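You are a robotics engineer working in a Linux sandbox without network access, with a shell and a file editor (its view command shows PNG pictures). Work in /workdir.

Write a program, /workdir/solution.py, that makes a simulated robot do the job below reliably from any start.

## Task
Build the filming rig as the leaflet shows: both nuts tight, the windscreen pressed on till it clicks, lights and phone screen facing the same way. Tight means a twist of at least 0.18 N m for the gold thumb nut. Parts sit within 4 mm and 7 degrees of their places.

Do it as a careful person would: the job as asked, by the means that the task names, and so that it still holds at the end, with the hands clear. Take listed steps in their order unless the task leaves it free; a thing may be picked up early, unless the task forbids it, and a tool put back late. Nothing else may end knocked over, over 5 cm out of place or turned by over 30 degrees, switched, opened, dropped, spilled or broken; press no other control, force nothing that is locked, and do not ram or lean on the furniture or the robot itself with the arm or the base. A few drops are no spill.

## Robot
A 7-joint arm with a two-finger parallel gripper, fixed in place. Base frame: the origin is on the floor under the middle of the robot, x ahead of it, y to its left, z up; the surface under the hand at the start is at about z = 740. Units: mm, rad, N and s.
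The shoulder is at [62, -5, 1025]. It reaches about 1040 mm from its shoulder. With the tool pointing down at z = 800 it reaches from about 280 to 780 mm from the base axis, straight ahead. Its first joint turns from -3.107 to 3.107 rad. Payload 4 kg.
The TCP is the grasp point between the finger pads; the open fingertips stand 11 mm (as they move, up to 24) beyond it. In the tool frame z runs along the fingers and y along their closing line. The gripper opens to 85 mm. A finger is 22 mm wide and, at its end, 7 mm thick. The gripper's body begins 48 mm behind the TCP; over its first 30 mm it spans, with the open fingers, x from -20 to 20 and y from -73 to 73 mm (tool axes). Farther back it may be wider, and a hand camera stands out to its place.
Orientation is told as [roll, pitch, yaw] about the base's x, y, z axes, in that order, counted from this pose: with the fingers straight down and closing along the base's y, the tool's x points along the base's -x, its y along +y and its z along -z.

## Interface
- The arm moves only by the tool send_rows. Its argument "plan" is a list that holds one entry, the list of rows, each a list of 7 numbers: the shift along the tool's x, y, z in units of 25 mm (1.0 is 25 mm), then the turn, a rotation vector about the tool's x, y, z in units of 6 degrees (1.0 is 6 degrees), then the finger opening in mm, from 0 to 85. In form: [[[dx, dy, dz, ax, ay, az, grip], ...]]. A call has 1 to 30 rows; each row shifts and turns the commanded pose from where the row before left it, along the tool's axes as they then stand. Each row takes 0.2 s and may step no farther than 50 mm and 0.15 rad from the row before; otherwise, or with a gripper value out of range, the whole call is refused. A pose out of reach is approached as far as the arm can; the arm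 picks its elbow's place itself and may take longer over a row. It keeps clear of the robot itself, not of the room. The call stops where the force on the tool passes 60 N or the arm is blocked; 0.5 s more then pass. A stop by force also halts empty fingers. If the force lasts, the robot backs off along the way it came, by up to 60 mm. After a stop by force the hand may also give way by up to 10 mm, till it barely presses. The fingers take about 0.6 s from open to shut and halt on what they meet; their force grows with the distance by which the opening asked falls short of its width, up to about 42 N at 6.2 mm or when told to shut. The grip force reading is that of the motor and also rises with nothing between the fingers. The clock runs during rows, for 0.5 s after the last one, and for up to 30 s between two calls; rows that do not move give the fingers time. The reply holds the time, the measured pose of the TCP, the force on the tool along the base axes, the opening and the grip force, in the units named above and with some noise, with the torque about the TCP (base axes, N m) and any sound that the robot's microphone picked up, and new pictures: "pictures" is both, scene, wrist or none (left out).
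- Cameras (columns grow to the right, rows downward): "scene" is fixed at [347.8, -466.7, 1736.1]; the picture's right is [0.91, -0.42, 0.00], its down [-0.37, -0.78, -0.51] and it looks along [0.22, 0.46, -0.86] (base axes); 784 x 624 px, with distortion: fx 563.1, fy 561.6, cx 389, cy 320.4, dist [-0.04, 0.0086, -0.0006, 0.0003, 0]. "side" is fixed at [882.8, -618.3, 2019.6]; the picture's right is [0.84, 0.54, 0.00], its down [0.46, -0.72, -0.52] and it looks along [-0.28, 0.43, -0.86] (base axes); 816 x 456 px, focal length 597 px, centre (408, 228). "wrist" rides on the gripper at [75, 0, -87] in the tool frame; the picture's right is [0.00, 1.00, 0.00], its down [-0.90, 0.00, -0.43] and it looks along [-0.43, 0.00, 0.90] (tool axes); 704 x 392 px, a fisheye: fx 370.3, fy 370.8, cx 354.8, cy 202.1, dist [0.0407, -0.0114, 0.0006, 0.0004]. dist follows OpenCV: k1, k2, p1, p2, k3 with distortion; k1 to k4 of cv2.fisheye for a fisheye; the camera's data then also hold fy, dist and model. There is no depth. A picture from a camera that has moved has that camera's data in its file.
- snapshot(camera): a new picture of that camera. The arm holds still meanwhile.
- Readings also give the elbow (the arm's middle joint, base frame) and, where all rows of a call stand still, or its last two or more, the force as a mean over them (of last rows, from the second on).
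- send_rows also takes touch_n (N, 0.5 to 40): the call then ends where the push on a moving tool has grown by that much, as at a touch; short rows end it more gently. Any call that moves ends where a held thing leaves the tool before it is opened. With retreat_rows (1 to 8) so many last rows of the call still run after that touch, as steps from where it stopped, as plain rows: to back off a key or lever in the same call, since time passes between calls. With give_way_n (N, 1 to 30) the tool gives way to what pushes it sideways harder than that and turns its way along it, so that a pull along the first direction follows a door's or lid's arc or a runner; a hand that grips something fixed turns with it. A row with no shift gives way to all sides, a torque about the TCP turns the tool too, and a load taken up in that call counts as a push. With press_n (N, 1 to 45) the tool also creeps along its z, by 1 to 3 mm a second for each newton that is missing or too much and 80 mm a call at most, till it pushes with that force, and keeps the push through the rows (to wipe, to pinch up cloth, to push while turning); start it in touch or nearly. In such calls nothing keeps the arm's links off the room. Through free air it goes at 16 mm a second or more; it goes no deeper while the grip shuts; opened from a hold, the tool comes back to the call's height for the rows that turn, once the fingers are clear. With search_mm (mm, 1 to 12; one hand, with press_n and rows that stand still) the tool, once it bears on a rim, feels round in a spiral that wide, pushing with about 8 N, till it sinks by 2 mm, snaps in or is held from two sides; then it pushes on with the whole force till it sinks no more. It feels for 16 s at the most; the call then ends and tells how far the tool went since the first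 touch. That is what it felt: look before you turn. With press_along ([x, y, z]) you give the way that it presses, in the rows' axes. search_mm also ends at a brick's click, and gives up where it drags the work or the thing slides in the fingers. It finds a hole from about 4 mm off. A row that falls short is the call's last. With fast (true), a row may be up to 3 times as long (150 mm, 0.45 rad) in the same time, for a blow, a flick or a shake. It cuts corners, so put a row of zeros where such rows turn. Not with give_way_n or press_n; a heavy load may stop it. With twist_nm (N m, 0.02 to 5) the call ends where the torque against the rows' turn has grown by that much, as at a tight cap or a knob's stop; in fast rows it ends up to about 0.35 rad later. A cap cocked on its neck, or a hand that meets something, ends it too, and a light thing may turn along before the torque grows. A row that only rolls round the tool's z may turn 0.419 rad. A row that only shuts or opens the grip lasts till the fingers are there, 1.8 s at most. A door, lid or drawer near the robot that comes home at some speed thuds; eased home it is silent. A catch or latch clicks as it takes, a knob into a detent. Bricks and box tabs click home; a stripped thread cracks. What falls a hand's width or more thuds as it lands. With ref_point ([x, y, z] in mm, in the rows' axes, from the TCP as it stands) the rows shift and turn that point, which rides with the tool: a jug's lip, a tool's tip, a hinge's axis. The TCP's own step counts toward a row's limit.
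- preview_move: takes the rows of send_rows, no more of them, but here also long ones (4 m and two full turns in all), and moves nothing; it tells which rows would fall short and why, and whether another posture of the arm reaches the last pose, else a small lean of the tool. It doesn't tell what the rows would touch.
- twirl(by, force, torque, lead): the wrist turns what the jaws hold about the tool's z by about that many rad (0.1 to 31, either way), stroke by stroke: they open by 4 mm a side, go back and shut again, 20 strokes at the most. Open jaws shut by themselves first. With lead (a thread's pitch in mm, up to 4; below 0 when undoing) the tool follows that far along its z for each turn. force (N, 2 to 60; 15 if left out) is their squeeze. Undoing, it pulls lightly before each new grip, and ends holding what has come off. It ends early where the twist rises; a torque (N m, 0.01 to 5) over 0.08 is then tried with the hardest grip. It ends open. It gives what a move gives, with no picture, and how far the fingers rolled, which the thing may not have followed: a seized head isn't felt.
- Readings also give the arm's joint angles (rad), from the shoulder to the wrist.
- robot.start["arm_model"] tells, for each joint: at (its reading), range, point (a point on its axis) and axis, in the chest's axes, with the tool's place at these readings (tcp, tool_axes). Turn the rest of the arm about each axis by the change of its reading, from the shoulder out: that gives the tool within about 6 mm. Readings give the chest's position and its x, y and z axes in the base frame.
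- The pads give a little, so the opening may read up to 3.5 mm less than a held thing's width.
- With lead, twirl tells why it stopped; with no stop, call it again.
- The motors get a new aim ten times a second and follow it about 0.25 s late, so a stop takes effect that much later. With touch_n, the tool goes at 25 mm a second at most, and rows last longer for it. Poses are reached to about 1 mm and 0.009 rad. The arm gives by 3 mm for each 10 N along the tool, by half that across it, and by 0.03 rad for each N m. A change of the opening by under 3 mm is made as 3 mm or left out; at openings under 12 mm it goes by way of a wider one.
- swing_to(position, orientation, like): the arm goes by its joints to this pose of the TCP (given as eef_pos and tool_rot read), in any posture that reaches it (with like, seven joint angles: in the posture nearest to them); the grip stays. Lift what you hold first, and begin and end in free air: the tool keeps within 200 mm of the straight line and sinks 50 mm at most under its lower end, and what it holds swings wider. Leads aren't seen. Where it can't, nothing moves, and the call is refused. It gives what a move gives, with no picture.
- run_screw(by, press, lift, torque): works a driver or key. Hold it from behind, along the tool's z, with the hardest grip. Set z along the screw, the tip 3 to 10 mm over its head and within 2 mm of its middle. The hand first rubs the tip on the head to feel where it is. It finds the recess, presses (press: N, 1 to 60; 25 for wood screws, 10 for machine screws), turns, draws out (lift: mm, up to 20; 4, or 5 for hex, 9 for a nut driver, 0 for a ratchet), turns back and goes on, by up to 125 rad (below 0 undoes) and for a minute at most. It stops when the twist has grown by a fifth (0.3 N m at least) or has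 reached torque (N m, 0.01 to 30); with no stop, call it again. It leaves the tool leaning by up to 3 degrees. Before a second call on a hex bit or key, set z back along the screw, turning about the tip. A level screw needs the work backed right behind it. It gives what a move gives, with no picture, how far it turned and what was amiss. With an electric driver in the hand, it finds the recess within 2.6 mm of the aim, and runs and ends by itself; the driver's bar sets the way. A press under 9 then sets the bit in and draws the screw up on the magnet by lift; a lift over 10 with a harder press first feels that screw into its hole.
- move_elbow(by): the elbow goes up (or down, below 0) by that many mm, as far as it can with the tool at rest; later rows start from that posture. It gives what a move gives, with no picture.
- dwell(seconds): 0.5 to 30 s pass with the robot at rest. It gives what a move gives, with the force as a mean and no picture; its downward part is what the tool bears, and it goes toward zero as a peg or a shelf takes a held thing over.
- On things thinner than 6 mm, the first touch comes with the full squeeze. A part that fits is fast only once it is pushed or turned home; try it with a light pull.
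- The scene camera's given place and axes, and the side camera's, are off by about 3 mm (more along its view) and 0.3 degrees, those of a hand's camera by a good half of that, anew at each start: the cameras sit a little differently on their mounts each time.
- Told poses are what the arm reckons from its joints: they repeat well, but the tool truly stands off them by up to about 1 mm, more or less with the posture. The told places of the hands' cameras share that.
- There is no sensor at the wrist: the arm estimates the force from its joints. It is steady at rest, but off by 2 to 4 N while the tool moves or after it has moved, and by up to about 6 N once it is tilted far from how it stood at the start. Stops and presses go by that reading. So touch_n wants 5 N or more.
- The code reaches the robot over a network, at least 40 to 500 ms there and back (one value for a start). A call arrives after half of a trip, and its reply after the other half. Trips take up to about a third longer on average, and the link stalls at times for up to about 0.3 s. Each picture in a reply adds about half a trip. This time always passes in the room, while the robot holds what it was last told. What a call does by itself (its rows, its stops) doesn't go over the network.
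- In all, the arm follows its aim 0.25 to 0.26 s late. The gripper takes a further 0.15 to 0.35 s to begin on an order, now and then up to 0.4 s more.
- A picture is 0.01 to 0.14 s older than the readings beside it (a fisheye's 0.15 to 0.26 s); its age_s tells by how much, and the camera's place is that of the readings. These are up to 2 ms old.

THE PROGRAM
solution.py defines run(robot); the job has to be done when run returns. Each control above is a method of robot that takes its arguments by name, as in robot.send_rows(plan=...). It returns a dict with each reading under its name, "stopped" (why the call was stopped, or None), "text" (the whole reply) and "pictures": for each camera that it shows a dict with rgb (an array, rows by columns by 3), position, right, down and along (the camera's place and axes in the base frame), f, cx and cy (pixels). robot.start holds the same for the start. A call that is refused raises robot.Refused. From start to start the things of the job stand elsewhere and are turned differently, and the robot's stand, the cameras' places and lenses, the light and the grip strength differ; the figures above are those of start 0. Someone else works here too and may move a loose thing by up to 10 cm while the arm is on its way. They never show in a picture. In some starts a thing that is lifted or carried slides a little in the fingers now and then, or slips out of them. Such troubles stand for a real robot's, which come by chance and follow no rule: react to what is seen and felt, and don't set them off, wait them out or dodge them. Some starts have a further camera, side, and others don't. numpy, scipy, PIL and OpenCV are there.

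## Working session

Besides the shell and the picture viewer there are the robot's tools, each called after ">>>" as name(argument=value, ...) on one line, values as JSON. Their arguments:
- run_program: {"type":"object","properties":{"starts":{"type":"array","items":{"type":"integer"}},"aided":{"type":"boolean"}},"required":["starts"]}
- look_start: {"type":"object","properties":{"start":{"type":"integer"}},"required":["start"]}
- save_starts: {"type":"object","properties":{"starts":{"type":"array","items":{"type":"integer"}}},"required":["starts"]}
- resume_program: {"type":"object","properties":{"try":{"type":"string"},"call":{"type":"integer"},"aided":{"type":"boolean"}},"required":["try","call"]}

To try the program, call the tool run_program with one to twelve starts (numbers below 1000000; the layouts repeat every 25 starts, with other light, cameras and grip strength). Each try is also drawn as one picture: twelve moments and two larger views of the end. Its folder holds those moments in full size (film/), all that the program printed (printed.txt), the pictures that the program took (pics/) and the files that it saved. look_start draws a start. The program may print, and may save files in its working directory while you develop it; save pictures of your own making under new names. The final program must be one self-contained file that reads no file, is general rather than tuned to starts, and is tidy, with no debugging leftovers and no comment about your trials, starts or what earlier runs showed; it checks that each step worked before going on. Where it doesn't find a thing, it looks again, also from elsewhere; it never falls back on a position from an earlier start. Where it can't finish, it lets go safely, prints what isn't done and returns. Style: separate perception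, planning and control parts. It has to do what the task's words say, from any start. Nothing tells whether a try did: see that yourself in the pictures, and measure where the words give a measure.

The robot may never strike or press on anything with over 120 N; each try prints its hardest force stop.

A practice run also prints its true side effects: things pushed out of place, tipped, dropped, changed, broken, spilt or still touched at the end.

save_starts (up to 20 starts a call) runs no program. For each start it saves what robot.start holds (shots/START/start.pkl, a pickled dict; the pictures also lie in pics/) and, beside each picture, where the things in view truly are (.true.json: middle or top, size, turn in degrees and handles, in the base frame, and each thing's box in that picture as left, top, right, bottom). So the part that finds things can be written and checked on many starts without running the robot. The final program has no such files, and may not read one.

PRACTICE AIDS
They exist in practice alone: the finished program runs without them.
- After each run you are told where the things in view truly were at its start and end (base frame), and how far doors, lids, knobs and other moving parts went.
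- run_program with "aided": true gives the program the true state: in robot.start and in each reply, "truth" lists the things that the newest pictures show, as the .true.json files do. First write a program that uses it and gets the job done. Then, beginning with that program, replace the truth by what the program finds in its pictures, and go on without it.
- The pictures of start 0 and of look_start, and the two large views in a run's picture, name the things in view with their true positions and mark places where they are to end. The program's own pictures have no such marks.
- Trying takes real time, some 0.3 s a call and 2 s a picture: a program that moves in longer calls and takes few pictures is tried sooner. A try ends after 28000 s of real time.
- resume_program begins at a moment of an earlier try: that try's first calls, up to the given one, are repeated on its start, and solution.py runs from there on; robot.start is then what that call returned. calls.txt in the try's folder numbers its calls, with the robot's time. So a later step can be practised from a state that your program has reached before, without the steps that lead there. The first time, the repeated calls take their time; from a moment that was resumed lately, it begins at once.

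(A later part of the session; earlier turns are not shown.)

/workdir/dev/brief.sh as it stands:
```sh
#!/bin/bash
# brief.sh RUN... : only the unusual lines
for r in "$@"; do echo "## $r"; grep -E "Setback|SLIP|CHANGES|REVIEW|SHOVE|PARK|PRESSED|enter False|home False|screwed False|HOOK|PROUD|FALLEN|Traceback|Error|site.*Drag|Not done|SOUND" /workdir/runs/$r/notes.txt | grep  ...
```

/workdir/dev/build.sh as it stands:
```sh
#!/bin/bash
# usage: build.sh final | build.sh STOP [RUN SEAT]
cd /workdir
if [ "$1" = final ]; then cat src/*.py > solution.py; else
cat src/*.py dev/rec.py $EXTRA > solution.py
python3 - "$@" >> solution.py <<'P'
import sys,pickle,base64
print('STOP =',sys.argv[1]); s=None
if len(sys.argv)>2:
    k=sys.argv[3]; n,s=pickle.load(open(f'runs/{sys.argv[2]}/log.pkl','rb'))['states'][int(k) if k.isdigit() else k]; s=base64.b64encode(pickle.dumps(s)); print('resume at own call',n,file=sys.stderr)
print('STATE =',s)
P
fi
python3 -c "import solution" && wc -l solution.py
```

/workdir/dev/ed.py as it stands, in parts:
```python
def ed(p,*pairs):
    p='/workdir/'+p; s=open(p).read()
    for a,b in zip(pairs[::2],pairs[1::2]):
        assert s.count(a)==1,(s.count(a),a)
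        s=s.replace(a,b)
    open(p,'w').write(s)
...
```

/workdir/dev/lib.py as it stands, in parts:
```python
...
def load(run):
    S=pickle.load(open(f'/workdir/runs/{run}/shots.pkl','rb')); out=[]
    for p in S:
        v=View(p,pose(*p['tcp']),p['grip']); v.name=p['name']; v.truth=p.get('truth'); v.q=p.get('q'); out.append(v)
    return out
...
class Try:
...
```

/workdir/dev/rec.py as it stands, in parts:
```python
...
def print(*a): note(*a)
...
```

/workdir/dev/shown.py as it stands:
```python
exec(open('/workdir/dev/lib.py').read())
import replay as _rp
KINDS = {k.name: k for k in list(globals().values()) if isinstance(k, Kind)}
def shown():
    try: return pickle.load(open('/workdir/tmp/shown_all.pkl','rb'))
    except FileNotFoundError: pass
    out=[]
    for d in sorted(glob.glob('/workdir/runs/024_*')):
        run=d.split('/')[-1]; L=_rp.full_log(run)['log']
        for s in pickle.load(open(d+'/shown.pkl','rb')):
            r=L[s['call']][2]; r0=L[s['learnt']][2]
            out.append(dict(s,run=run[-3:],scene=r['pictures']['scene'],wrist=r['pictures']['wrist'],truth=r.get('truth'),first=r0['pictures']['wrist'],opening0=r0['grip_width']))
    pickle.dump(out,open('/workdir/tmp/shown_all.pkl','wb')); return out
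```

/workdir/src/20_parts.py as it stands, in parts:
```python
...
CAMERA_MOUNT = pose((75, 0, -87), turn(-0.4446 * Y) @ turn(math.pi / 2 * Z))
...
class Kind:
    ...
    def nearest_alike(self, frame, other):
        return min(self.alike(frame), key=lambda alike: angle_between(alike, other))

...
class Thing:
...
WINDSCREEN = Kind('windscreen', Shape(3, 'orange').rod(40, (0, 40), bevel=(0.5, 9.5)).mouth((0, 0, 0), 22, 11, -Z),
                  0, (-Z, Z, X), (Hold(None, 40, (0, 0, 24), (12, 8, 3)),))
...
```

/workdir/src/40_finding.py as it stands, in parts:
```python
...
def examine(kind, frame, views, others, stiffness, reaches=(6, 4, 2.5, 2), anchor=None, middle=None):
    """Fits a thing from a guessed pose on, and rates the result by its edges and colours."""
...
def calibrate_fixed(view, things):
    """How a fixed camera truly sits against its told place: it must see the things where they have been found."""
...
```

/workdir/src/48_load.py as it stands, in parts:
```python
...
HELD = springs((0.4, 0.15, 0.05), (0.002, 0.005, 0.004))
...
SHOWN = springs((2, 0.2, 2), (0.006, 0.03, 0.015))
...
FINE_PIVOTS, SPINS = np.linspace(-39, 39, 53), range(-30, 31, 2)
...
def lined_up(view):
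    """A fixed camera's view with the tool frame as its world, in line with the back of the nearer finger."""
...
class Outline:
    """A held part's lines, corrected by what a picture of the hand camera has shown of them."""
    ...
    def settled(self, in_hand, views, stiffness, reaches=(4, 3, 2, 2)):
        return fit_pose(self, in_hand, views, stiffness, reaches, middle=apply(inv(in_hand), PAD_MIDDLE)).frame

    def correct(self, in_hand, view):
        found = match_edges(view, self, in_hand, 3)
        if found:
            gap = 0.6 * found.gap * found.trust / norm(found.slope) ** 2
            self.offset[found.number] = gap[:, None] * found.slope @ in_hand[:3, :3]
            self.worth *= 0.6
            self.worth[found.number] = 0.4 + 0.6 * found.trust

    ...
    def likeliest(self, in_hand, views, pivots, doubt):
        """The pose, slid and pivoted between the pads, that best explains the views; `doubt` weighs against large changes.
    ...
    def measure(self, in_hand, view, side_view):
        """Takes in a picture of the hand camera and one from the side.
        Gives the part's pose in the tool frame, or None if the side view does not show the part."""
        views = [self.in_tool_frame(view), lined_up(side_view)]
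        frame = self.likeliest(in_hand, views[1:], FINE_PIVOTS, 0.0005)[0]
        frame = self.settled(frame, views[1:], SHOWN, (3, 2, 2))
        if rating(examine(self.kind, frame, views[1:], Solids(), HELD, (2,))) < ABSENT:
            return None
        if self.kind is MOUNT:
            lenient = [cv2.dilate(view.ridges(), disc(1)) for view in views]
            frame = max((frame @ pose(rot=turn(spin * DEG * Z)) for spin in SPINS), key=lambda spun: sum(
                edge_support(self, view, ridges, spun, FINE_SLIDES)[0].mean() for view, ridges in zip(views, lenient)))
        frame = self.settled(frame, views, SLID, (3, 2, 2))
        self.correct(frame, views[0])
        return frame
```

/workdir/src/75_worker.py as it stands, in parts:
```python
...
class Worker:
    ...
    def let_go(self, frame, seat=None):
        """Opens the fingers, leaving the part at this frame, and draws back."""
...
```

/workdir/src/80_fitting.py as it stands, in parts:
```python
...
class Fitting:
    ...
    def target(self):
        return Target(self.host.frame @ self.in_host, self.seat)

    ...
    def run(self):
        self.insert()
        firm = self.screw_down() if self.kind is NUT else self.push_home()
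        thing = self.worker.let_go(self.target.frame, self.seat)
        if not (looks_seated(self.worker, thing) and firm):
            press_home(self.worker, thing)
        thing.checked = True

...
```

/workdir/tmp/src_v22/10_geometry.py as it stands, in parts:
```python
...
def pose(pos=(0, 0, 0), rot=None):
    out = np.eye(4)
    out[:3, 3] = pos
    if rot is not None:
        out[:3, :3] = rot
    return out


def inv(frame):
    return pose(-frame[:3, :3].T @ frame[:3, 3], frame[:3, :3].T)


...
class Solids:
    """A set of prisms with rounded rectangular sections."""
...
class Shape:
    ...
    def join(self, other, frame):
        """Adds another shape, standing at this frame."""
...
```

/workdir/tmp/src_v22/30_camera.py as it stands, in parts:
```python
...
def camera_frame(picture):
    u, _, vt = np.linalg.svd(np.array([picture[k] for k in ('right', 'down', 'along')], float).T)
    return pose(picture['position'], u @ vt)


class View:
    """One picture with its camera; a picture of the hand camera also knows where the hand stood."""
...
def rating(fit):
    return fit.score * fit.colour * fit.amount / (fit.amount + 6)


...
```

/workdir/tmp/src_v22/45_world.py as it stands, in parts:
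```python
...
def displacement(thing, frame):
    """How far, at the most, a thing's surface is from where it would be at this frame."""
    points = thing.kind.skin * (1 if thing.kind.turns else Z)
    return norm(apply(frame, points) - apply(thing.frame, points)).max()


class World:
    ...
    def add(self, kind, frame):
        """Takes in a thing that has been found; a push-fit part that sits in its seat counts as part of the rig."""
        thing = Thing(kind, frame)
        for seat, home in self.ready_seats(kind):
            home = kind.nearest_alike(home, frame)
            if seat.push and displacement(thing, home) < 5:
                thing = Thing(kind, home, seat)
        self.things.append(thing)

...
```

View /workdir/tmp/m.png

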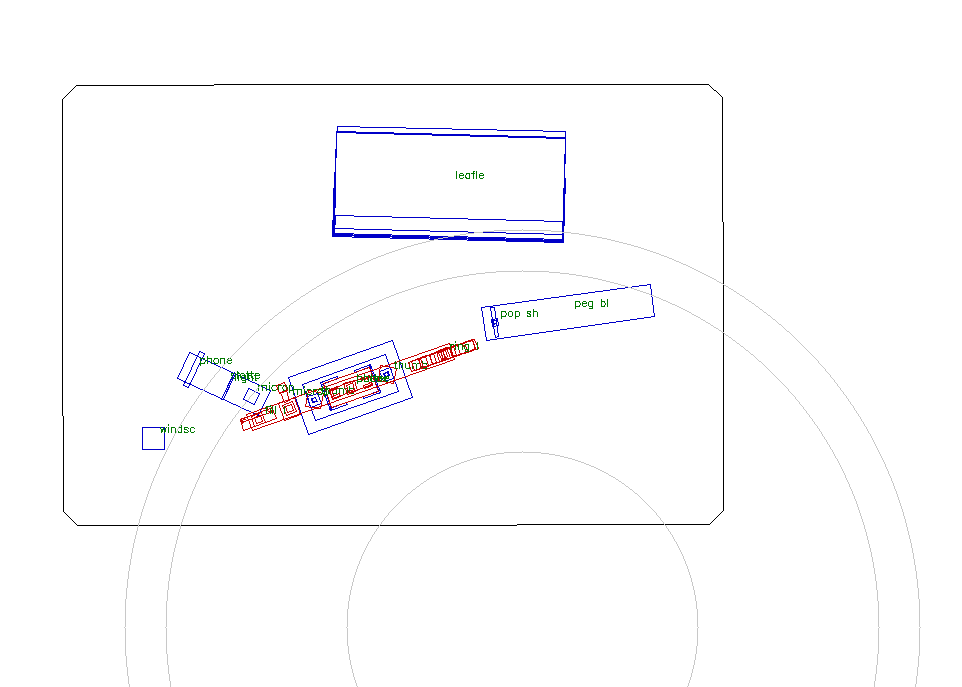

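```bash
cd /workdir; export OMP_NUM_THREADS=1 OPENBLAS_NUM_THREADS=1; cat > tmp/e.py <<'E'
exec(open('/workdir/dev/ed.py').read())
ed('src/80_fitting.py','thing = self.worker.let_go(self.target.frame, self.seat)','thing = self.worker.let_go(self.host.frame @ pose(self.seat.place), self.seat)')
ed('src/45_world.py','''            home = kind.nearest_alike(home, frame)
            if seat.push and displacement(thing, home) < 5:''','''            if seat.push and displacement(thing, kind.nearest_alike(home, frame)) < 5:''')
E
python3 tmp/e.py; cat > tmp/a.py <<'E'
exec(open('/workdir/dev/shown.py').read())
S=shown(); errs={}; R={}
for s in S:
    if s['run'] not in errs:
        T=Try('024_start'+s['run']); st=pickle.load(open('/workdir/tmp/w024_%s.pkl'%s['run'],'rb'))
        r=T.L[0][2]; v=View(r['pictures']['scene'],camera_frame(r['pictures']['wrist'])@inv(CAMERA_MOUNT),85)
        errs[s['run']]=calibrate_fixed(v,[Thing(KINDS[n],f) for n,f in st[1]])
    kind=KINDS[s['kind']]; out=[]
    empty=next(x for x in S if x['run']==s['run'] and x['kind'] in ('thumb nut','windscreen') and x is not s) if s['run']!='150' or kind is not WINDSCREEN else S[0]
    for pic in (s,empty):
        v=View(pic['scene'],pic['tool'],pic['opening']); v.correct(errs[s['run']]); v=lined_up(v); o=Outline(kind)
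        f=o.settled(o.likeliest(s['in_hand'],[v],FINE_PIVOTS[20:33],0.0005)[0],[v],SHOWN,(3,2,2)); f=examine(kind,f,[v],Solids(),HELD,(2,)); out.append('%.2f'%rating(f))
    R.setdefault(kind.name,[]).append('/'.join(out))
for k in R: print(k,*R[k])
E
python3 tmp/a.py
```

```text
light filter 0.60/0.00 0.74/0.00 0.70/0.01 0.72/0.02 0.76/0.02 0.70/0.00
phone 0.60/0.00 0.79/0.00 0.72/0.00 0.86/0.00 0.74/0.00 0.66/0.00
fill light 0.49/0.14 0.50/0.08 0.54/0.08 0.50/0.11 0.52/0.22
windscreen 0.61/0.03 0.69/0.00 0.68/0.02 0.70/0.11 0.76/0.00 0.67/0.04
battery 0.60/0.10 0.71/0.14 0.61/0.10 0.61/0.09 0.56/0.16 0.71/0.14
ring light 0.70/0.03 0.68/0.03 0.68/0.03 0.73/0.03 0.61/0.07
pop shield 0.82/0.01 0.78/0.00 0.74/0.03 0.78/0.03 0.73/0.03
microphone 0.44/0.03 0.49/0.18 0.54/0.16 0.53/0.22 0.57/0.17
microphone mount 0.67/0.00 0.69/0.00 0.70/0.00 0.75/0.02 0.68/0.02
phone cradle 0.65/0.00 0.67/0.00 0.76/0.00 0.73/0.00 0.71/0.00
thumb nut 0.37/0.00 0.32/0.02 0.48/0.02 0.29/0.00 0.45/0.04
bar 0.94/0.00 0.89/0.01 0.85/0.00 0.78/0.01 0.92/0.02
```

```bash
cd /workdir; sed -i 's/Solids(), HELD, (2,))) < ABSENT/Solids(), HELD, (2,))) < CONVINCING/' src/48_load.py; sed -i 's/SLIP|/SLIP|SHOWN|/; s/SOUND.\*snap|HOOK|keyword argument .doubt/SOUND.*snap/' dev/brief.sh; dev/build.sh 99
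```

```text
3010 solution.py
```

>>> run_program(starts=[126,128,142,148,149,154,168,151], aided=true)

```text
start 126: the program ran to its end; ended at 1365 s after 525 calls; force stops 0; side effects: none; picture: runs/025_start126/film.png
truly, at the start (base frame, mm): filming rig base middle [562.0, 214.0, 786.0], turned 79.0 degrees; white battery pack middle [346.0, 356.0, 752.0], turned 6.0 degrees; pink rig bar middle [704.0, 388.0, 748.0], turned 88.0 degrees; stand ring light middle [634.0, -232.0, 827.0], turned 169.0 degrees; blue phone cradle middle [412.0, 28.0, 773.0], turned 23.0 degrees; grey fill light middle [396.0, -76.0, 751.0], turned -84.0 degrees; red microphone mount middle [570.0, -196.0, 760.0], turned 84.0 degrees; black pop shield middle [684.0, 33.0, 806.0], turned 169.0 degrees; purple phone middle [617.0, 526.0, 814.0], turned -16.0 degrees; yellow light filter middle [598.0, 458.0, 780.0], turned -16.0 degrees; silver pencil microphone middle [585.0, 414.0, 797.0], turned -16.0 degrees; gold thumb nut middle [470.0, -238.0, 747.0], turned 151.0 degrees; gold thumb nut middle [447.0, 92.0, 747.0], turned 158.0 degrees; orange windscreen middle [475.0, 367.0, 760.0], turned -14.0 degrees
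truly, at the end (base frame, mm): filming rig base middle [547.0, 217.0, 786.0], turned 88.0 degrees; white battery pack middle [547.0, 218.0, 766.0], turned 88.0 degrees; pink rig bar middle [547.0, 218.0, 814.0], turned 88.0 degrees; stand ring light middle [541.0, 40.0, 887.0], turned 88.0 degrees; blue phone cradle middle [547.0, 218.0, 840.0], turned 88.0 degrees; grey fill light middle [553.0, 396.0, 847.0], turned 88.0 degrees; red microphone mount middle [567.0, 336.0, 837.0], turned 88.0 degrees; black pop shield middle [684.0, 33.0, 806.0], turned 169.0 degrees; purple phone middle [546.0, 218.0, 912.0], turned 88.0 degrees; yellow light filter middle [560.0, 396.0, 876.0], turned -92.0 degrees; silver pencil microphone middle [585.0, 414.0, 797.0], turned -16.0 degrees; gold thumb nut middle [549.0, 287.0, 829.0], turned 142.0 degrees; gold thumb nut middle [544.0, 147.0, 829.0], turned 153.0 degrees; orange windscreen middle [475.0, 367.0, 760.0], turned -14.0 degrees; filming rig leaflet middle [862.0, 19.0, 873.0], turned -90.0 degrees; peg block middle [659.0, -99.0, 751.0], turned -101.0 degrees
[525] Not done: these parts are not fitted: microphone (step 6), pop shield (step 7), windscreen (step 7).

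start 128: the program ran to its end; ended at 1255 s after 462 calls; force stops 0; side effects: none; picture: runs/025_start128/film.png
truly, at the start (base frame, mm): filming rig base middle [501.0, 262.0, 786.0], turned -177.0 degrees; white battery pack middle [502.0, 403.0, 752.0], turned -175.0 degrees; pink rig bar middle [667.0, 197.0, 748.0], turned -88.0 degrees; stand ring light middle [590.0, -211.0, 827.0], turned 180.0 degrees; blue phone cradle middle [358.0, -21.0, 773.0], turned 93.0 degrees; grey fill light middle [466.0, -254.0, 771.0], turned 64.0 degrees; red microphone mount middle [685.0, -76.0, 760.0], turned 163.0 degrees; black pop shield middle [590.0, 59.0, 806.0], turned 180.0 degrees; purple phone middle [627.0, 590.0, 814.0], turned -31.0 degrees; yellow light filter middle [592.0, 529.0, 780.0], turned -31.0 degrees; silver pencil microphone middle [568.0, 490.0, 797.0], turned -31.0 degrees; gold thumb nut middle [568.0, 165.0, 747.0], turned 135.0 degrees; gold thumb nut middle [474.0, -79.0, 747.0], turned 69.0 degrees; orange windscreen middle [495.0, 729.0, 760.0], turned 140.0 degrees
truly, at the end (base frame, mm): filming rig base middle [501.0, 262.0, 786.0], turned -177.0 degrees; white battery pack middle [501.0, 262.0, 766.0], turned -177.0 degrees; pink rig bar middle [502.0, 262.0, 814.0], turned -177.0 degrees; stand ring light middle [324.0, 255.0, 887.0], turned 3.0 degrees; blue phone cradle middle [502.0, 262.0, 840.0], turned -178.0 degrees; grey fill light middle [680.0, 270.0, 847.0], turned 3.0 degrees; red microphone mount middle [620.0, 252.0, 837.0], turned 3.0 degrees; black pop shield middle [622.0, 227.0, 894.0], turned -177.0 degrees; purple phone middle [502.0, 262.0, 912.0], turned 2.0 degrees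; yellow light filter middle [680.0, 264.0, 876.0], turned 3.0 degrees; silver pencil microphone middle [619.0, 267.0, 889.0], turned -27.0 degrees; gold thumb nut middle [571.0, 266.0, 829.0], turned 128.0 degrees; gold thumb nut middle [431.0, 259.0, 829.0], turned 37.0 degrees; orange windscreen middle [619.0, 267.0, 936.0], turned 172.0 degrees; peg block middle [590.0, -76.0, 751.0], turned -90.0 degrees; filming rig leaflet middle [845.0, 341.0, 873.0], turned -95.0 degrees
[462] The rig is built.

start 142: the program ran to its end; ended at 1174 s after 432 calls; force stops 0; side effects: none; picture: runs/025_start142/film.png
truly, at the start (base frame, mm): filming rig base middle [526.0, 89.0, 786.0], turned 63.0 degrees; white battery pack middle [684.0, 371.0, 752.0], turned -31.0 degrees; pink rig bar middle [668.0, 90.0, 748.0], turned -88.0 degrees; stand ring light middle [597.0, -365.0, 827.0], turned 180.0 degrees; blue phone cradle middle [437.0, -189.0, 773.0], turned 19.0 degrees; grey fill light middle [721.0, -381.0, 751.0], turned -96.0 degrees; red microphone mount middle [333.0, 40.0, 760.0], turned -153.0 degrees; black pop shield middle [597.0, -95.0, 806.0], turned 180.0 degrees; purple phone middle [564.0, 391.0, 814.0], turned 10.0 degrees; yellow light filter middle [576.0, 322.0, 780.0], turned 10.0 degrees; silver pencil microphone middle [584.0, 277.0, 797.0], turned 10.0 degrees; gold thumb nut middle [415.0, -265.0, 747.0], turned -172.0 degrees; gold thumb nut middle [743.0, -33.0, 747.0], turned -175.0 degrees; orange windscreen middle [464.0, 331.0, 760.0], turned 88.0 degrees; slotted block middle [575.0, 331.0, 752.0], turned 100.0 degrees
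truly, at the end (base frame, mm): filming rig base middle [526.0, 89.0, 786.0], turned 63.0 degrees; white battery pack middle [526.0, 89.0, 766.0], turned 63.0 degrees; pink rig bar middle [526.0, 88.0, 814.0], turned -117.0 degrees; stand ring light middle [444.0, -70.0, 887.0], turned 62.0 degrees; blue phone cradle middle [526.0, 88.0, 840.0], turned 62.0 degrees; grey fill light middle [609.0, 246.0, 847.0], turned 63.0 degrees; red microphone mount middle [594.0, 186.0, 837.0], turned 63.0 degrees; black pop shield middle [616.0, 175.0, 894.0], turned -117.0 degrees; purple phone middle [526.0, 89.0, 912.0], turned 62.0 degrees; yellow light filter middle [614.0, 244.0, 876.0], turned 63.0 degrees; silver pencil microphone middle [580.0, 193.0, 889.0], turned -1.0 degrees; gold thumb nut middle [494.0, 26.0, 829.0], turned 172.0 degrees; gold thumb nut middle [558.0, 151.0, 829.0], turned 166.0 degrees; orange windscreen middle [580.0, 193.0, 936.0], turned 87.0 degrees; filming rig leaflet middle [876.0, 28.0, 873.0], turned -88.0 degrees; peg block middle [597.0, -230.0, 751.0], turned -90.0 degrees
[432] The rig is built.

start 148: the program ran to its end; ended at 1235 s after 479 calls; force stops 0; side effects: none; picture: runs/025_start148/film.png
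truly, at the start (base frame, mm): filming rig base middle [498.0, 313.0, 786.0], turned -71.0 degrees; white battery pack middle [761.0, 596.0, 752.0], turned 60.0 degrees; pink rig bar middle [695.0, 315.0, 748.0], turned -94.0 degrees; stand ring light middle [653.0, -216.0, 827.0], turned -172.0 degrees; blue phone cradle middle [451.0, -209.0, 773.0], turned 178.0 degrees; grey fill light middle [667.0, -36.0, 780.0], turned -46.0 degrees; red microphone mount middle [369.0, -125.0, 760.0], turned -72.0 degrees; black pop shield middle [615.0, 51.0, 806.0], turned -172.0 degrees; purple phone middle [530.0, 597.0, 814.0], turned -25.0 degrees; yellow light filter middle [500.0, 534.0, 780.0], turned -25.0 degrees; silver pencil microphone middle [480.0, 493.0, 797.0], turned -25.0 degrees; gold thumb nut middle [578.0, 117.0, 747.0], turned -33.0 degrees; gold thumb nut middle [536.0, -137.0, 747.0], turned 162.0 degrees; orange windscreen middle [404.0, 671.0, 760.0], turned -163.0 degrees; peg block middle [634.0, -83.0, 751.0], turned -82.0 degrees; filming rig leaflet middle [862.0, 132.0, 873.0], turned -92.0 degrees
truly, at the end (base frame, mm): filming rig base middle [496.0, 313.0, 786.0], turned -70.0 degrees; white battery pack middle [496.0, 313.0, 766.0], turned 110.0 degrees; pink rig bar middle [496.0, 314.0, 814.0], turned -70.0 degrees; stand ring light middle [434.0, 481.0, 887.0], turned -70.0 degrees; blue phone cradle middle [496.0, 314.0, 840.0], turned -70.0 degrees; grey fill light middle [557.0, 146.0, 847.0], turned -70.0 degrees; red microphone mount middle [522.0, 197.0, 837.0], turned -70.0 degrees; black pop shield middle [499.0, 189.0, 894.0], turned 110.0 degrees; purple phone middle [495.0, 314.0, 912.0], turned -70.0 degrees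; yellow light filter middle [552.0, 144.0, 876.0], turned -69.0 degrees; silver pencil microphone middle [536.0, 203.0, 889.0], turned -69.0 degrees; gold thumb nut middle [472.0, 379.0, 829.0], turned -10.0 degrees; gold thumb nut middle [521.0, 248.0, 829.0], turned 143.0 degrees; orange windscreen middle [536.0, 203.0, 936.0], turned 162.0 degrees; filming rig leaflet middle [862.0, 132.0, 873.0], turned -92.0 degrees; slotted block middle [504.0, 542.0, 752.0], turned 65.0 degrees
[479] The rig is built.

start 149: the program ran to its end; ended at 657 s after 221 calls; force stops 0; side effects: none; picture: runs/025_start149/film.png
truly, at the start (base frame, mm): filming rig base middle [553.0, 40.0, 786.0], turned -90.0 degrees; white battery pack middle [399.0, 107.0, 752.0], turned -23.0 degrees; pink rig bar middle [688.0, 50.0, 748.0], turned -83.0 degrees; stand ring light middle [597.0, -415.0, 827.0], turned -180.0 degrees; blue phone cradle middle [437.0, -20.0, 773.0], turned -98.0 degrees; grey fill light middle [479.0, -397.0, 751.0], turned -70.0 degrees; red microphone mount middle [506.0, -276.0, 760.0], turned 108.0 degrees; black pop shield middle [597.0, -145.0, 806.0], turned -180.0 degrees; purple phone middle [593.0, 367.0, 814.0], turned -13.0 degrees; yellow light filter middle [577.0, 299.0, 780.0], turned -13.0 degrees; silver pencil microphone middle [567.0, 254.0, 797.0], turned -13.0 degrees; gold thumb nut middle [683.0, -222.0, 747.0], turned 90.0 degrees; gold thumb nut middle [531.0, -115.0, 747.0], turned 7.0 degrees; orange windscreen middle [720.0, 319.0, 760.0], turned -114.0 degrees; peg block middle [597.0, -280.0, 751.0], turned -90.0 degrees
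truly, at the end (base frame, mm): filming rig base middle [569.0, 43.0, 786.0], turned -100.0 degrees; white battery pack middle [569.0, 43.0, 766.0], turned -99.0 degrees; pink rig bar middle [569.0, 43.0, 814.0], turned -100.0 degrees; stand ring light middle [597.0, -415.0, 827.0], turned -180.0 degrees; blue phone cradle middle [437.0, -20.0, 773.0], turned -98.0 degrees; grey fill light middle [479.0, -397.0, 751.0], turned -70.0 degrees; red microphone mount middle [506.0, -276.0, 760.0], turned 108.0 degrees; black pop shield middle [597.0, -145.0, 806.0], turned -180.0 degrees; purple phone middle [593.0, 367.0, 814.0], turned -13.0 degrees; yellow light filter middle [577.0, 299.0, 780.0], turned -13.0 degrees; silver pencil microphone middle [567.0, 254.0, 797.0], turned -13.0 degrees; gold thumb nut middle [581.0, 112.0, 829.0], turned 67.0 degrees; gold thumb nut middle [299.0, 106.0, 754.0], turned -178.0 degrees; orange windscreen middle [720.0, 319.0, 760.0], turned -114.0 degrees
ep 4), microphone mount (step 5), fill light (step 5), phone cradle (step 5), ring light (step 5), microphone (step 6), phone (step 6), light filter (step 6), pop shield (step 7), windscreen (step 7).

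start 154: the program ran to its end; ended at 1924 s after 749 calls; force stops 0; side effects: none; picture: runs/025_start154/film.png
truly, at the start (base frame, mm): filming rig base middle [612.0, 135.0, 786.0], turned -90.0 degrees; white battery pack middle [484.0, 469.0, 752.0], turned 13.0 degrees; pink rig bar middle [467.0, 195.0, 748.0], turned -104.0 degrees; stand ring light middle [626.0, -345.0, 827.0], turned 176.0 degrees; blue phone cradle middle [487.0, -205.0, 773.0], turned -109.0 degrees; grey fill light middle [727.0, -140.0, 751.0], turned 30.0 degrees; red microphone mount middle [776.0, 46.0, 760.0], turned 143.0 degrees; black pop shield middle [645.0, -76.0, 806.0], turned 176.0 degrees; purple phone middle [591.0, 457.0, 814.0], turned 25.0 degrees; yellow light filter middle [620.0, 393.0, 780.0], turned 25.0 degrees; silver pencil microphone middle [639.0, 351.0, 797.0], turned 25.0 degrees; gold thumb nut middle [472.0, -45.0, 747.0], turned 150.0 degrees; gold thumb nut middle [707.0, 112.0, 747.0], turned 33.0 degrees; orange windscreen middle [830.0, 364.0, 760.0], turned 74.0 degrees; slotted block middle [616.0, 401.0, 752.0], turned 115.0 degrees
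truly, at the end (base frame, mm): filming rig base middle [608.0, 133.0, 786.0], turned -107.0 degrees; white battery pack middle [608.0, 133.0, 766.0], turned 72.0 degrees; pink rig bar middle [608.0, 133.0, 814.0], turned -108.0 degrees; stand ring light middle [554.0, -37.0, 887.0], turned 72.0 degrees; blue phone cradle middle [608.0, 133.0, 840.0], turned -107.0 degrees; grey fill light middle [663.0, 303.0, 847.0], turned 72.0 degrees; red microphone mount middle [659.0, 241.0, 837.0], turned 72.0 degrees; black pop shield middle [682.0, 234.0, 894.0], turned -108.0 degrees; purple phone middle [608.0, 134.0, 912.0], turned 73.0 degrees; yellow light filter middle [669.0, 301.0, 876.0], turned 72.0 degrees; silver pencil microphone middle [643.0, 246.0, 889.0], turned 6.0 degrees; gold thumb nut middle [587.0, 66.0, 829.0], turned 152.0 degrees; gold thumb nut middle [629.0, 200.0, 829.0], turned 33.0 degrees; orange windscreen middle [643.0, 246.0, 936.0], turned 53.0 degrees; filming rig leaflet middle [926.0, 68.0, 873.0], turned -86.0 degrees; peg block middle [635.0, -210.0, 751.0], turned -94.0 degrees
[749] The rig is built.

start 168: the program ran to its end; ended at 1329 s after 460 calls; force stops 0; side effects: none; picture: runs/025_start168/film.png
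truly, at the start (base frame, mm): filming rig base middle [357.0, 378.0, 786.0], turned 56.0 degrees; white battery pack middle [179.0, 449.0, 752.0], turned -40.0 degrees; pink rig bar middle [458.0, 558.0, 748.0], turned -43.0 degrees; stand ring light middle [716.0, 200.0, 827.0], turned -135.0 degrees; blue phone cradle middle [658.0, 327.0, 773.0], turned -55.0 degrees; grey fill light middle [736.0, 144.0, 751.0], turned 128.0 degrees; red microphone mount middle [470.0, 160.0, 760.0], turned -15.0 degrees; black pop shield middle [525.0, 390.0, 806.0], turned -135.0 degrees; purple phone middle [122.0, 826.0, 814.0], turned 37.0 degrees; yellow light filter middle [163.0, 770.0, 780.0], turned 37.0 degrees; silver pencil microphone middle [191.0, 733.0, 797.0], turned 37.0 degrees; gold thumb nut middle [447.0, 248.0, 747.0], turned -165.0 degrees; gold thumb nut middle [528.0, 277.0, 747.0], turned -126.0 degrees; orange windscreen middle [84.0, 622.0, 760.0], turned -90.0 degrees; slotted block middle [158.0, 778.0, 752.0], turned 127.0 degrees
truly, at the end (base frame, mm): filming rig base middle [357.0, 378.0, 786.0], turned 56.0 degrees; white battery pack middle [357.0, 378.0, 766.0], turned -124.0 degrees; pink rig bar middle [357.0, 379.0, 814.0], turned -124.0 degrees; stand ring light middle [257.0, 231.0, 887.0], turned 56.0 degrees; blue phone cradle middle [357.0, 379.0, 840.0], turned -123.0 degrees; grey fill light middle [457.0, 525.0, 847.0], turned 56.0 degrees; red microphone mount middle [436.0, 467.0, 837.0], turned 56.0 degrees; black pop shield middle [456.0, 454.0, 894.0], turned -124.0 degrees; purple phone middle [357.0, 379.0, 912.0], turned 57.0 degrees; yellow light filter middle [462.0, 522.0, 876.0], turned 55.0 degrees; silver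 pencil microphone middle [422.0, 477.0, 889.0], turned 24.0 degrees; gold thumb nut middle [396.0, 436.0, 829.0], turned 177.0 degrees; gold thumb nut middle [317.0, 321.0, 829.0], turned -141.0 degrees; orange windscreen middle [422.0, 477.0, 936.0], turned -52.0 degrees; peg block middle [620.0, 295.0, 751.0], turned -45.0 degrees
[460] The rig is built.

start 151: the program ran to its end; ended at 1709 s after 676 calls; force stops 0; side effects: none; picture: runs/025_start151/film.png
truly, at the start (base frame, mm): filming rig base middle [562.0, 214.0, 786.0], turned 79.0 degrees; white battery pack middle [346.0, 356.0, 752.0], turned 6.0 degrees; pink rig bar middle [704.0, 388.0, 748.0], turned 88.0 degrees; stand ring light middle [634.0, -232.0, 827.0], turned 169.0 degrees; blue phone cradle middle [412.0, 28.0, 773.0], turned 23.0 degrees; grey fill light middle [396.0, -76.0, 751.0], turned -84.0 degrees; red microphone mount middle [570.0, -196.0, 760.0], turned 84.0 degrees; black pop shield middle [684.0, 33.0, 806.0], turned 169.0 degrees; purple phone middle [617.0, 526.0, 814.0], turned -16.0 degrees; yellow light filter middle [598.0, 458.0, 780.0], turned -16.0 degrees; silver pencil microphone middle [585.0, 414.0, 797.0], turned -16.0 degrees; gold thumb nut middle [470.0, -238.0, 747.0], turned 151.0 degrees; gold thumb nut middle [447.0, 92.0, 747.0], turned 158.0 degrees; orange windscreen middle [475.0, 367.0, 760.0], turned -14.0 degrees; peg block middle [659.0, -99.0, 751.0], turned -101.0 degrees
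truly, at the end (base frame, mm): filming rig base middle [547.0, 217.0, 786.0], turned 88.0 degrees; white battery pack middle [547.0, 217.0, 766.0], turned 88.0 degrees; pink rig bar middle [547.0, 217.0, 814.0], turned 88.0 degrees; stand ring light middle [541.0, 39.0, 887.0], turned 88.0 degrees; blue phone cradle middle [547.0, 217.0, 840.0], turned 88.0 degrees; grey fill light middle [553.0, 394.0, 847.0], turned 88.0 degrees; red microphone mount middle [567.0, 334.0, 837.0], turned 88.0 degrees; black pop shield middle [684.0, 33.0, 806.0], turned 169.0 degrees; purple phone middle [546.0, 217.0, 912.0], turned 88.0 degrees; yellow light filter middle [559.0, 394.0, 876.0], turned -92.0 degrees; silver pencil microphone middle [585.0, 415.0, 797.0], turned -16.0 degrees; gold thumb nut middle [549.0, 287.0, 829.0], turned 165.0 degrees; gold thumb nut middle [544.0, 147.0, 829.0], turned 142.0 degrees; orange windscreen middle [475.0, 367.0, 760.0], turned -14.0 degrees; filming rig leaflet middle [862.0, 19.0, 873.0], turned -90.0 degrees; peg block middle [659.0, -99.0, 751.0], turned -101.0 degrees
[676] Not done: these parts are not fitted: microphone (step 6), pop shield (step 7), windscreen (step 7).
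```

```bash
cd /workdir; N=16 W=125 dev/brief.sh 025_start126 025_start149 025_start151
```

```text
## 025_start126
[20] site (np.float64(1.0), Drag(side=1, angle=0.17453292519943295, slide=0), ['microphone mount', 'fill light']) cpu 45.18
[104]   home False 3.63
[118]   PRESSED battery 35.0 short -1.54 []
[151]   PRESSED bar 20.0 short -1.15 []
[325]   load SLIP [-1.96 -0.01  5.31] [ 0.03  0.01 -0.04]  T[-1.8  0.5  2.8] t0
[330]   SHOWN [-0.01  0.54  2.24] [-0.29 -0.02  0.09]  T[-1.8  0.6 -0.4] t54
[334]   load SLIP [-1.99  0.    3.27] [ 0.01  0.01 -0.04]  T[-1.7 -0.3  3.1] t0
[339]   SHOWN [-0.01  0.12 -0.11] [-0.13  0.01  0.14]  T[-1.8  0.8 -0.4] t54
[343]   load SLIP [-2.    0.    3.27] [-0.01  0.   -0.02]  T[-1.9  0.7  3. ] t0
[346]   load SLIP [-1.33  0.    2.61] [-0.02  0.01 -0.02]  T[-1.3  0.2  2.4] t1
[350]   home False -2.4
[364]   PRESSED phone 25.0 short -2.34 []
[393] Setback: no way was found to take the microphone.
[393] REVIEW
[420] Setback: no way was found to take the microphone.
[420] REVIEW
## 025_start149
[20] site (np.float64(1.0), Drag(side=1, angle=-0.17453292519943295, slide=0), ['thumb nut']) cpu 46.18
[53] Setback: the thumb nut is not where it should be.
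[121] Setback: the thumb nut slipped out of the fingers.
[150] SHOVE thumb nut [-44.61 -33.85   0.  ] 0
[164] SHOVE thumb nut [-44.81 -33.59   0.  ] 0
[177] SHOVE thumb nut [-44.82 -33.58   0.  ] 0
[190] SHOVE thumb nut [-21.97 -51.51   0.  ] 0
[205] SHOVE thumb nut [  2.14 -55.96   0.  ] 0
[221] Not done: these parts are not fitted: thumb nut (step 4), microphone mount (step 5), fill light (step 5), phone cradle 
## 025_start151
[20] site (np.float64(1.0), Drag(side=1, angle=0.17453292519943295, slide=0), ['microphone mount', 'fill light']) cpu 47.09
[140]   PRESSED bar 20.0 short 3.36 []
[149]   PRESSED bar 27.0 short 3.16 []
[149] Setback: the bar does not go home.
[149] REVIEW
[188]   load SLIP [-0.43 -0.02  0.9 ] [ 0.01  0.06 -0.09]  T[-1.1  0.4  0.8] t0
[192]   SHOWN [-0.23 -0.08 -0.52] [ 0.37 -0.02 -0.01]  T[-0.5  0.9  0.2] t42
[195]   load SLIP [ 0.4  -0.01  1.62] [0.   1.52 0.03]  T[-1.4 -0.3  1.7] t0
[199]   SHOWN [-0.26 -0.    0.01] [ 0.19 -0.01 -0.02]  T[-0.9  0.4 -0.5] t42
[202]   load SLIP [ 0.43 -0.02  1.7 ] [ 0.01  1.49 -0.01]  T[-0.6  0.1  1.7] t1
[207]   home False 3.22
[219]   PRESSED bar 20.0 short 3.15 []
[228]   PRESSED bar 27.0 short 3.25 []
[228] Setback: the bar does not go home.
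[228] REVIEW
[267]   load SLIP [-0.17 -0.02  0.82] [0.02 1.42 0.11]  T[-1.5  0.1  1.7] t0
```

```bash
cd /workdir; N=45 W=110 dev/brief.sh 025_start154; N=12 W=110 dev/brief.sh 025_start128 025_start142 025_start148 025_start168
```

```text
## 025_start154
[19] site (np.float64(1.0), Drag(side=1, angle=-0.17453292519943295, slide=0), ['fill light']) cpu 48.18
[37] site (np.float64(1.0), Drag(side=1, angle=0.0, slide=-15), ['fill light']) cpu 54.15
[54] site (np.float64(1.0), Drag(side=-1, angle=-0.17453292519943295, slide=0), ['fill light']) cpu 68.17
[86]   load SLIP [-0.72  0.07  2.97] [-0.    1.41  0.05]  T[ 0.  -1.8  1.5] t88
[107]   load SLIP [-0.25 -0.01  4.98] [-0.    0.01 -0.14]  T[ 0.4 -2.   0.2] t0
[111]   SHOWN [-0.76 -0.01  5.71] [-0.24 -0.   -0.13]  T[-1.1 -1.5  0.5] t42
[122]   home False 0.07
[135]   PRESSED battery 35.0 short 0.29 []
[150]   load SLIP [-0.14 -0.04  2.26] [0.04 0.03 0.07]  T[ 0.9 -2.   0. ] t0
[154]   SHOWN [-0.08 -0.11  2.68] [ 0.46 -0.14  0.03]  T[-0.8 -1.8  0.9] t41
[162]   home False -0.45
[175]   PRESSED bar 20.0 short -0.49 []
[257] Setback: the fingers missed the fill light.
[257] REVIEW
[275]   CHANGES [['fill light'], []]
[297]   load SLIP [-4.88 -0.04 13.49] [ 0.11 12.   -0.09]  T[ 2.3  0.9 10.1] t5
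[302]   SHOWN None
[306]   SHOWN None
[310]   load SLIP [1.26 0.01 2.56] [-0.05  4.98  0.06]  T[ 4.  -1.3  9.5] t16
[314]   SHOWN None
[318]   SHOWN None
[330]   home False 3.74
[339]   PRESSED fill light 20.0 short -10.28 []
[344]   PRESSED fill light 27.0 short -9.58 []
[345] Setback: the fill light is not where it should be.
[366]   load SLIP [-1.59 -0.4   7.59] [ 0.05  1.49 -0.22]  T[ 3.3 -4.4  0.9] t91
[384] SOUND thud
[385] Setback: the fill light slipped out of the fingers.
[405]   load SLIP [ 0.26 -0.06  5.44] [ 0.05  0.05 -0.06]  T[ 1.1 -2.   0.8] t1
[409]   SHOWN [ 0.17 -0.04  5.41] [-0.02  0.06 -0.28]  T[-0.7 -2.3  0.3] t42
[419]   home False -0.13
[431]   PRESSED phone cradle 30.0 short -0.3 []
[464]   CHANGES [['fill light'], []]
[506]   home False -2.11
[519]   PRESSED fill light 20.0 short -1.06 []
[556]   PRESSED microphone 30.0 short -1.15 []
[604]   load SLIP [-0.01  0.08 -0.29] [-0.06 -0.04  0.07]  T[ 1.4 -1.6  1.2] t0
[604]   enter False ((0, 0),) [False, False] short 33.82 [-0.49  0.06]
[609]   SHOWN [ 0.52  0.01 -0.36] [-0.01  0.33  0.04]  T[-1.  -1.5  0.7] t44
[618]   load SLIP [ 0.8   0.04 -0.71] [-0.04  0.01  0.08]  T[ 0.7 -2.6 -0.1] t1
[618]   enter False ((0, 0),) [True, False] short 34.52 [-1.3   0.64]
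[623]   SHOWN [-0.11 -0.1   0.05] [ 0.07 -0.18  0.1 ]  T[-1.2 -1.8  0.5] t43
[643]   home False -0.39
[659]   PRESSED light filter 22.0 short -0.31 []
[674]   load SLIP [-0.55 -0.67  2.98] [0.36 0.   0.09]  T[ 0.9 -1.2  2.2] t0
## 025_start128
[35]   load SLIP [-23.98  -0.17  11.67] [  0.09 -14.95  -0.03]  T[12.7 12.1 21.9] t44
[45] Setback: the fill light is not where it should be.
[56]   CHANGES [[], ['thumb nut']]
[228]   home False -2.11
[242]   PRESSED fill light 20.0 short -0.47 []
[332]   load SLIP [-36.77   0.04 -11.28] [  0.05 -14.74  -0.08]  T[-0.  20.6 10.5] t0
[336]   SHOWN [ 0.37 -0.11 -0.6 ] [ 0.05 -0.08  0.03]  T[ 0.2  0.3 -1.1] t41
[339]   load SLIP [-36.54   0.03 -11.34] [  0.06 -14.67  -0.09]  T[-0.4 20.  10.3] t0
[343]   SHOWN [-0.04 -0.03  0.02] [ 0.03 -0.   -0.01]  T[ 0.5 -0.5 -0.7] t41
[346]   load SLIP [-36.6    0.01 -11.38] [ -0.   -14.7   -0.01]  T[-0.6 20.3 10.1] t0
[349]   load SLIP [-36.56   0.01 -11.4 ] [ -0.01 -14.69   0.  ]  T[-0.5 20.3  9.9] t1
[353]   home False -0.76
## 025_start142
[139]   home False -4.82
[154]   PRESSED microphone mount 30.0 short -0.4 []
[196]   load SLIP [-5.75 -0.5   0.77] [ 0.16 -0.03  0.08]  T[-0.8 -0.1  1. ] t3
[200]   SHOWN [-10.15  -0.88   0.02] [ 0.26 -3.45  0.31]  T[-0.5  0.1  0.9] t51
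[209]   home False -1.97
[221]   PRESSED ring light 20.0 short -0.8 []
[235]   load SLIP [  7.1    0.45 -10.84] [-0.19 18.96  0.27]  T[ 2.3 -2.2  0.1] t0
[240]   SHOWN [ 0.22 -0.01 -0.56] [-0.13  0.18  0.02]  T[-1.2 -0.4  0.4] t85
[244]   load SLIP [10.08 -0.56 -6.35] [ 0.28 23.96 -0.16]  T[ 2.6 -1.8  1.2] t3
[249]   SHOWN [1.85 0.02 6.46] [-0.17 -3.1  -0.05]  T[-0.7 -0.4  0.3] t83
[259]   home False -1.06
[273]   PRESSED fill light 20.0 short -1.08 []
## 025_start148
[73] Setback: the battery slipped out of the fingers.
[103]   home False 4.95
[118]   PRESSED battery 35.0 short 1.2 []
[129] SOUND thud
[130] Setback: the bar slipped out of the fingers.
[297]   load SLIP [-0.22 -0.24  2.8 ] [ 0.13 -0.01  0.09]  T[ 0.7 -0.4  1.8] t0
[301]   SHOWN [ 0.91 -0.74  6.41] [0.21 0.25 0.3 ]  T[-0.4 -0.   1.1] t28
[311]   home False -1.08
[323]   PRESSED ring light 20.0 short 0.27 []
## 025_start168
[182]   load SLIP [-2.03  0.39  2.38] [-0.15 -0.06  0.07]  T[-0.6 -0.   1.3] t4
[186]   SHOWN [-6.71  0.38  2.51] [-0.19 -4.19 -0.17]  T[-1.4  0.6  0.2] t62
[194]   home False -0.54
[206]   PRESSED ring light 20.0 short 0.43 []
[206] SHOVE fill light [-41.55 -37.54   0.  ] 25
[266]   home False 3.17
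[281]   PRESSED fill light 20.0 short 1.26 []
[294]   load SLIP [2.22 0.24 0.56] [-0.16  1.47 -0.04]  T[-1.6 -0.9 -4.3] t0
[298]   SHOWN [-0.02  0.35  2.19] [-0.18 -0.02 -0.11]  T[-0.5 -1.2 -1.7] t42
[308]   home False 2.83
[322]   PRESSED microphone 30.0 short -0.04 []
[420] Setback: the windscreen slipped out of the fingers.
```

```bash
cd /workdir && wc -l src/* && ls dev runs | head -80
```

```text
    13 src/00_head.py
   277 src/10_geometry.py
   268 src/20_parts.py
   270 src/30_camera.py
   226 src/40_finding.py
   166 src/45_world.py
    83 src/47_closeup.py
   146 src/48_load.py
    61 src/50_kinematics.py
   201 src/55_space.py
   188 src/60_grasps.py
   239 src/65_steps.py
   127 src/70_arm.py
   319 src/75_worker.py
   203 src/80_fitting.py
   125 src/90_job.py
  2912 total
dev:
base.py
brief.sh
build.sh
calls.py
cmdpose.py
crop.py
det.py
e1.py
e2.py
e3.py
e4.py
e5.py
e6.py
e7.py
ed.py
entries.py
kin.py
lib.py
loads_old.py
loadset.py
models.py
mont.py
pics.py
plan.py
rec.py
replay.py
sall.sh
shown.py
showtest.py
survey.py
sv.py
touches.py
worlds.py
x1.py
x2.py
x3.py

runs:
003_start5
004_start2
005_start2
006_start9
007_start23
007_start3
008_start2
009_start25
009_start28
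010_start12
010_start26
010_start27
010_start29
010_start32
010_start35
010_start41
010_start43
010_start46
010_start48
011_start8
012_start0
013_start0
014_start0
015_start0
016_start1
016_start3
017_start50
017_start51
017_start52
017_start53
017_start54
017_start55
017_start56
017_start57
019_start100
019_start101
019_start102
019_start103
019_start104
019_start105
019_start106
```

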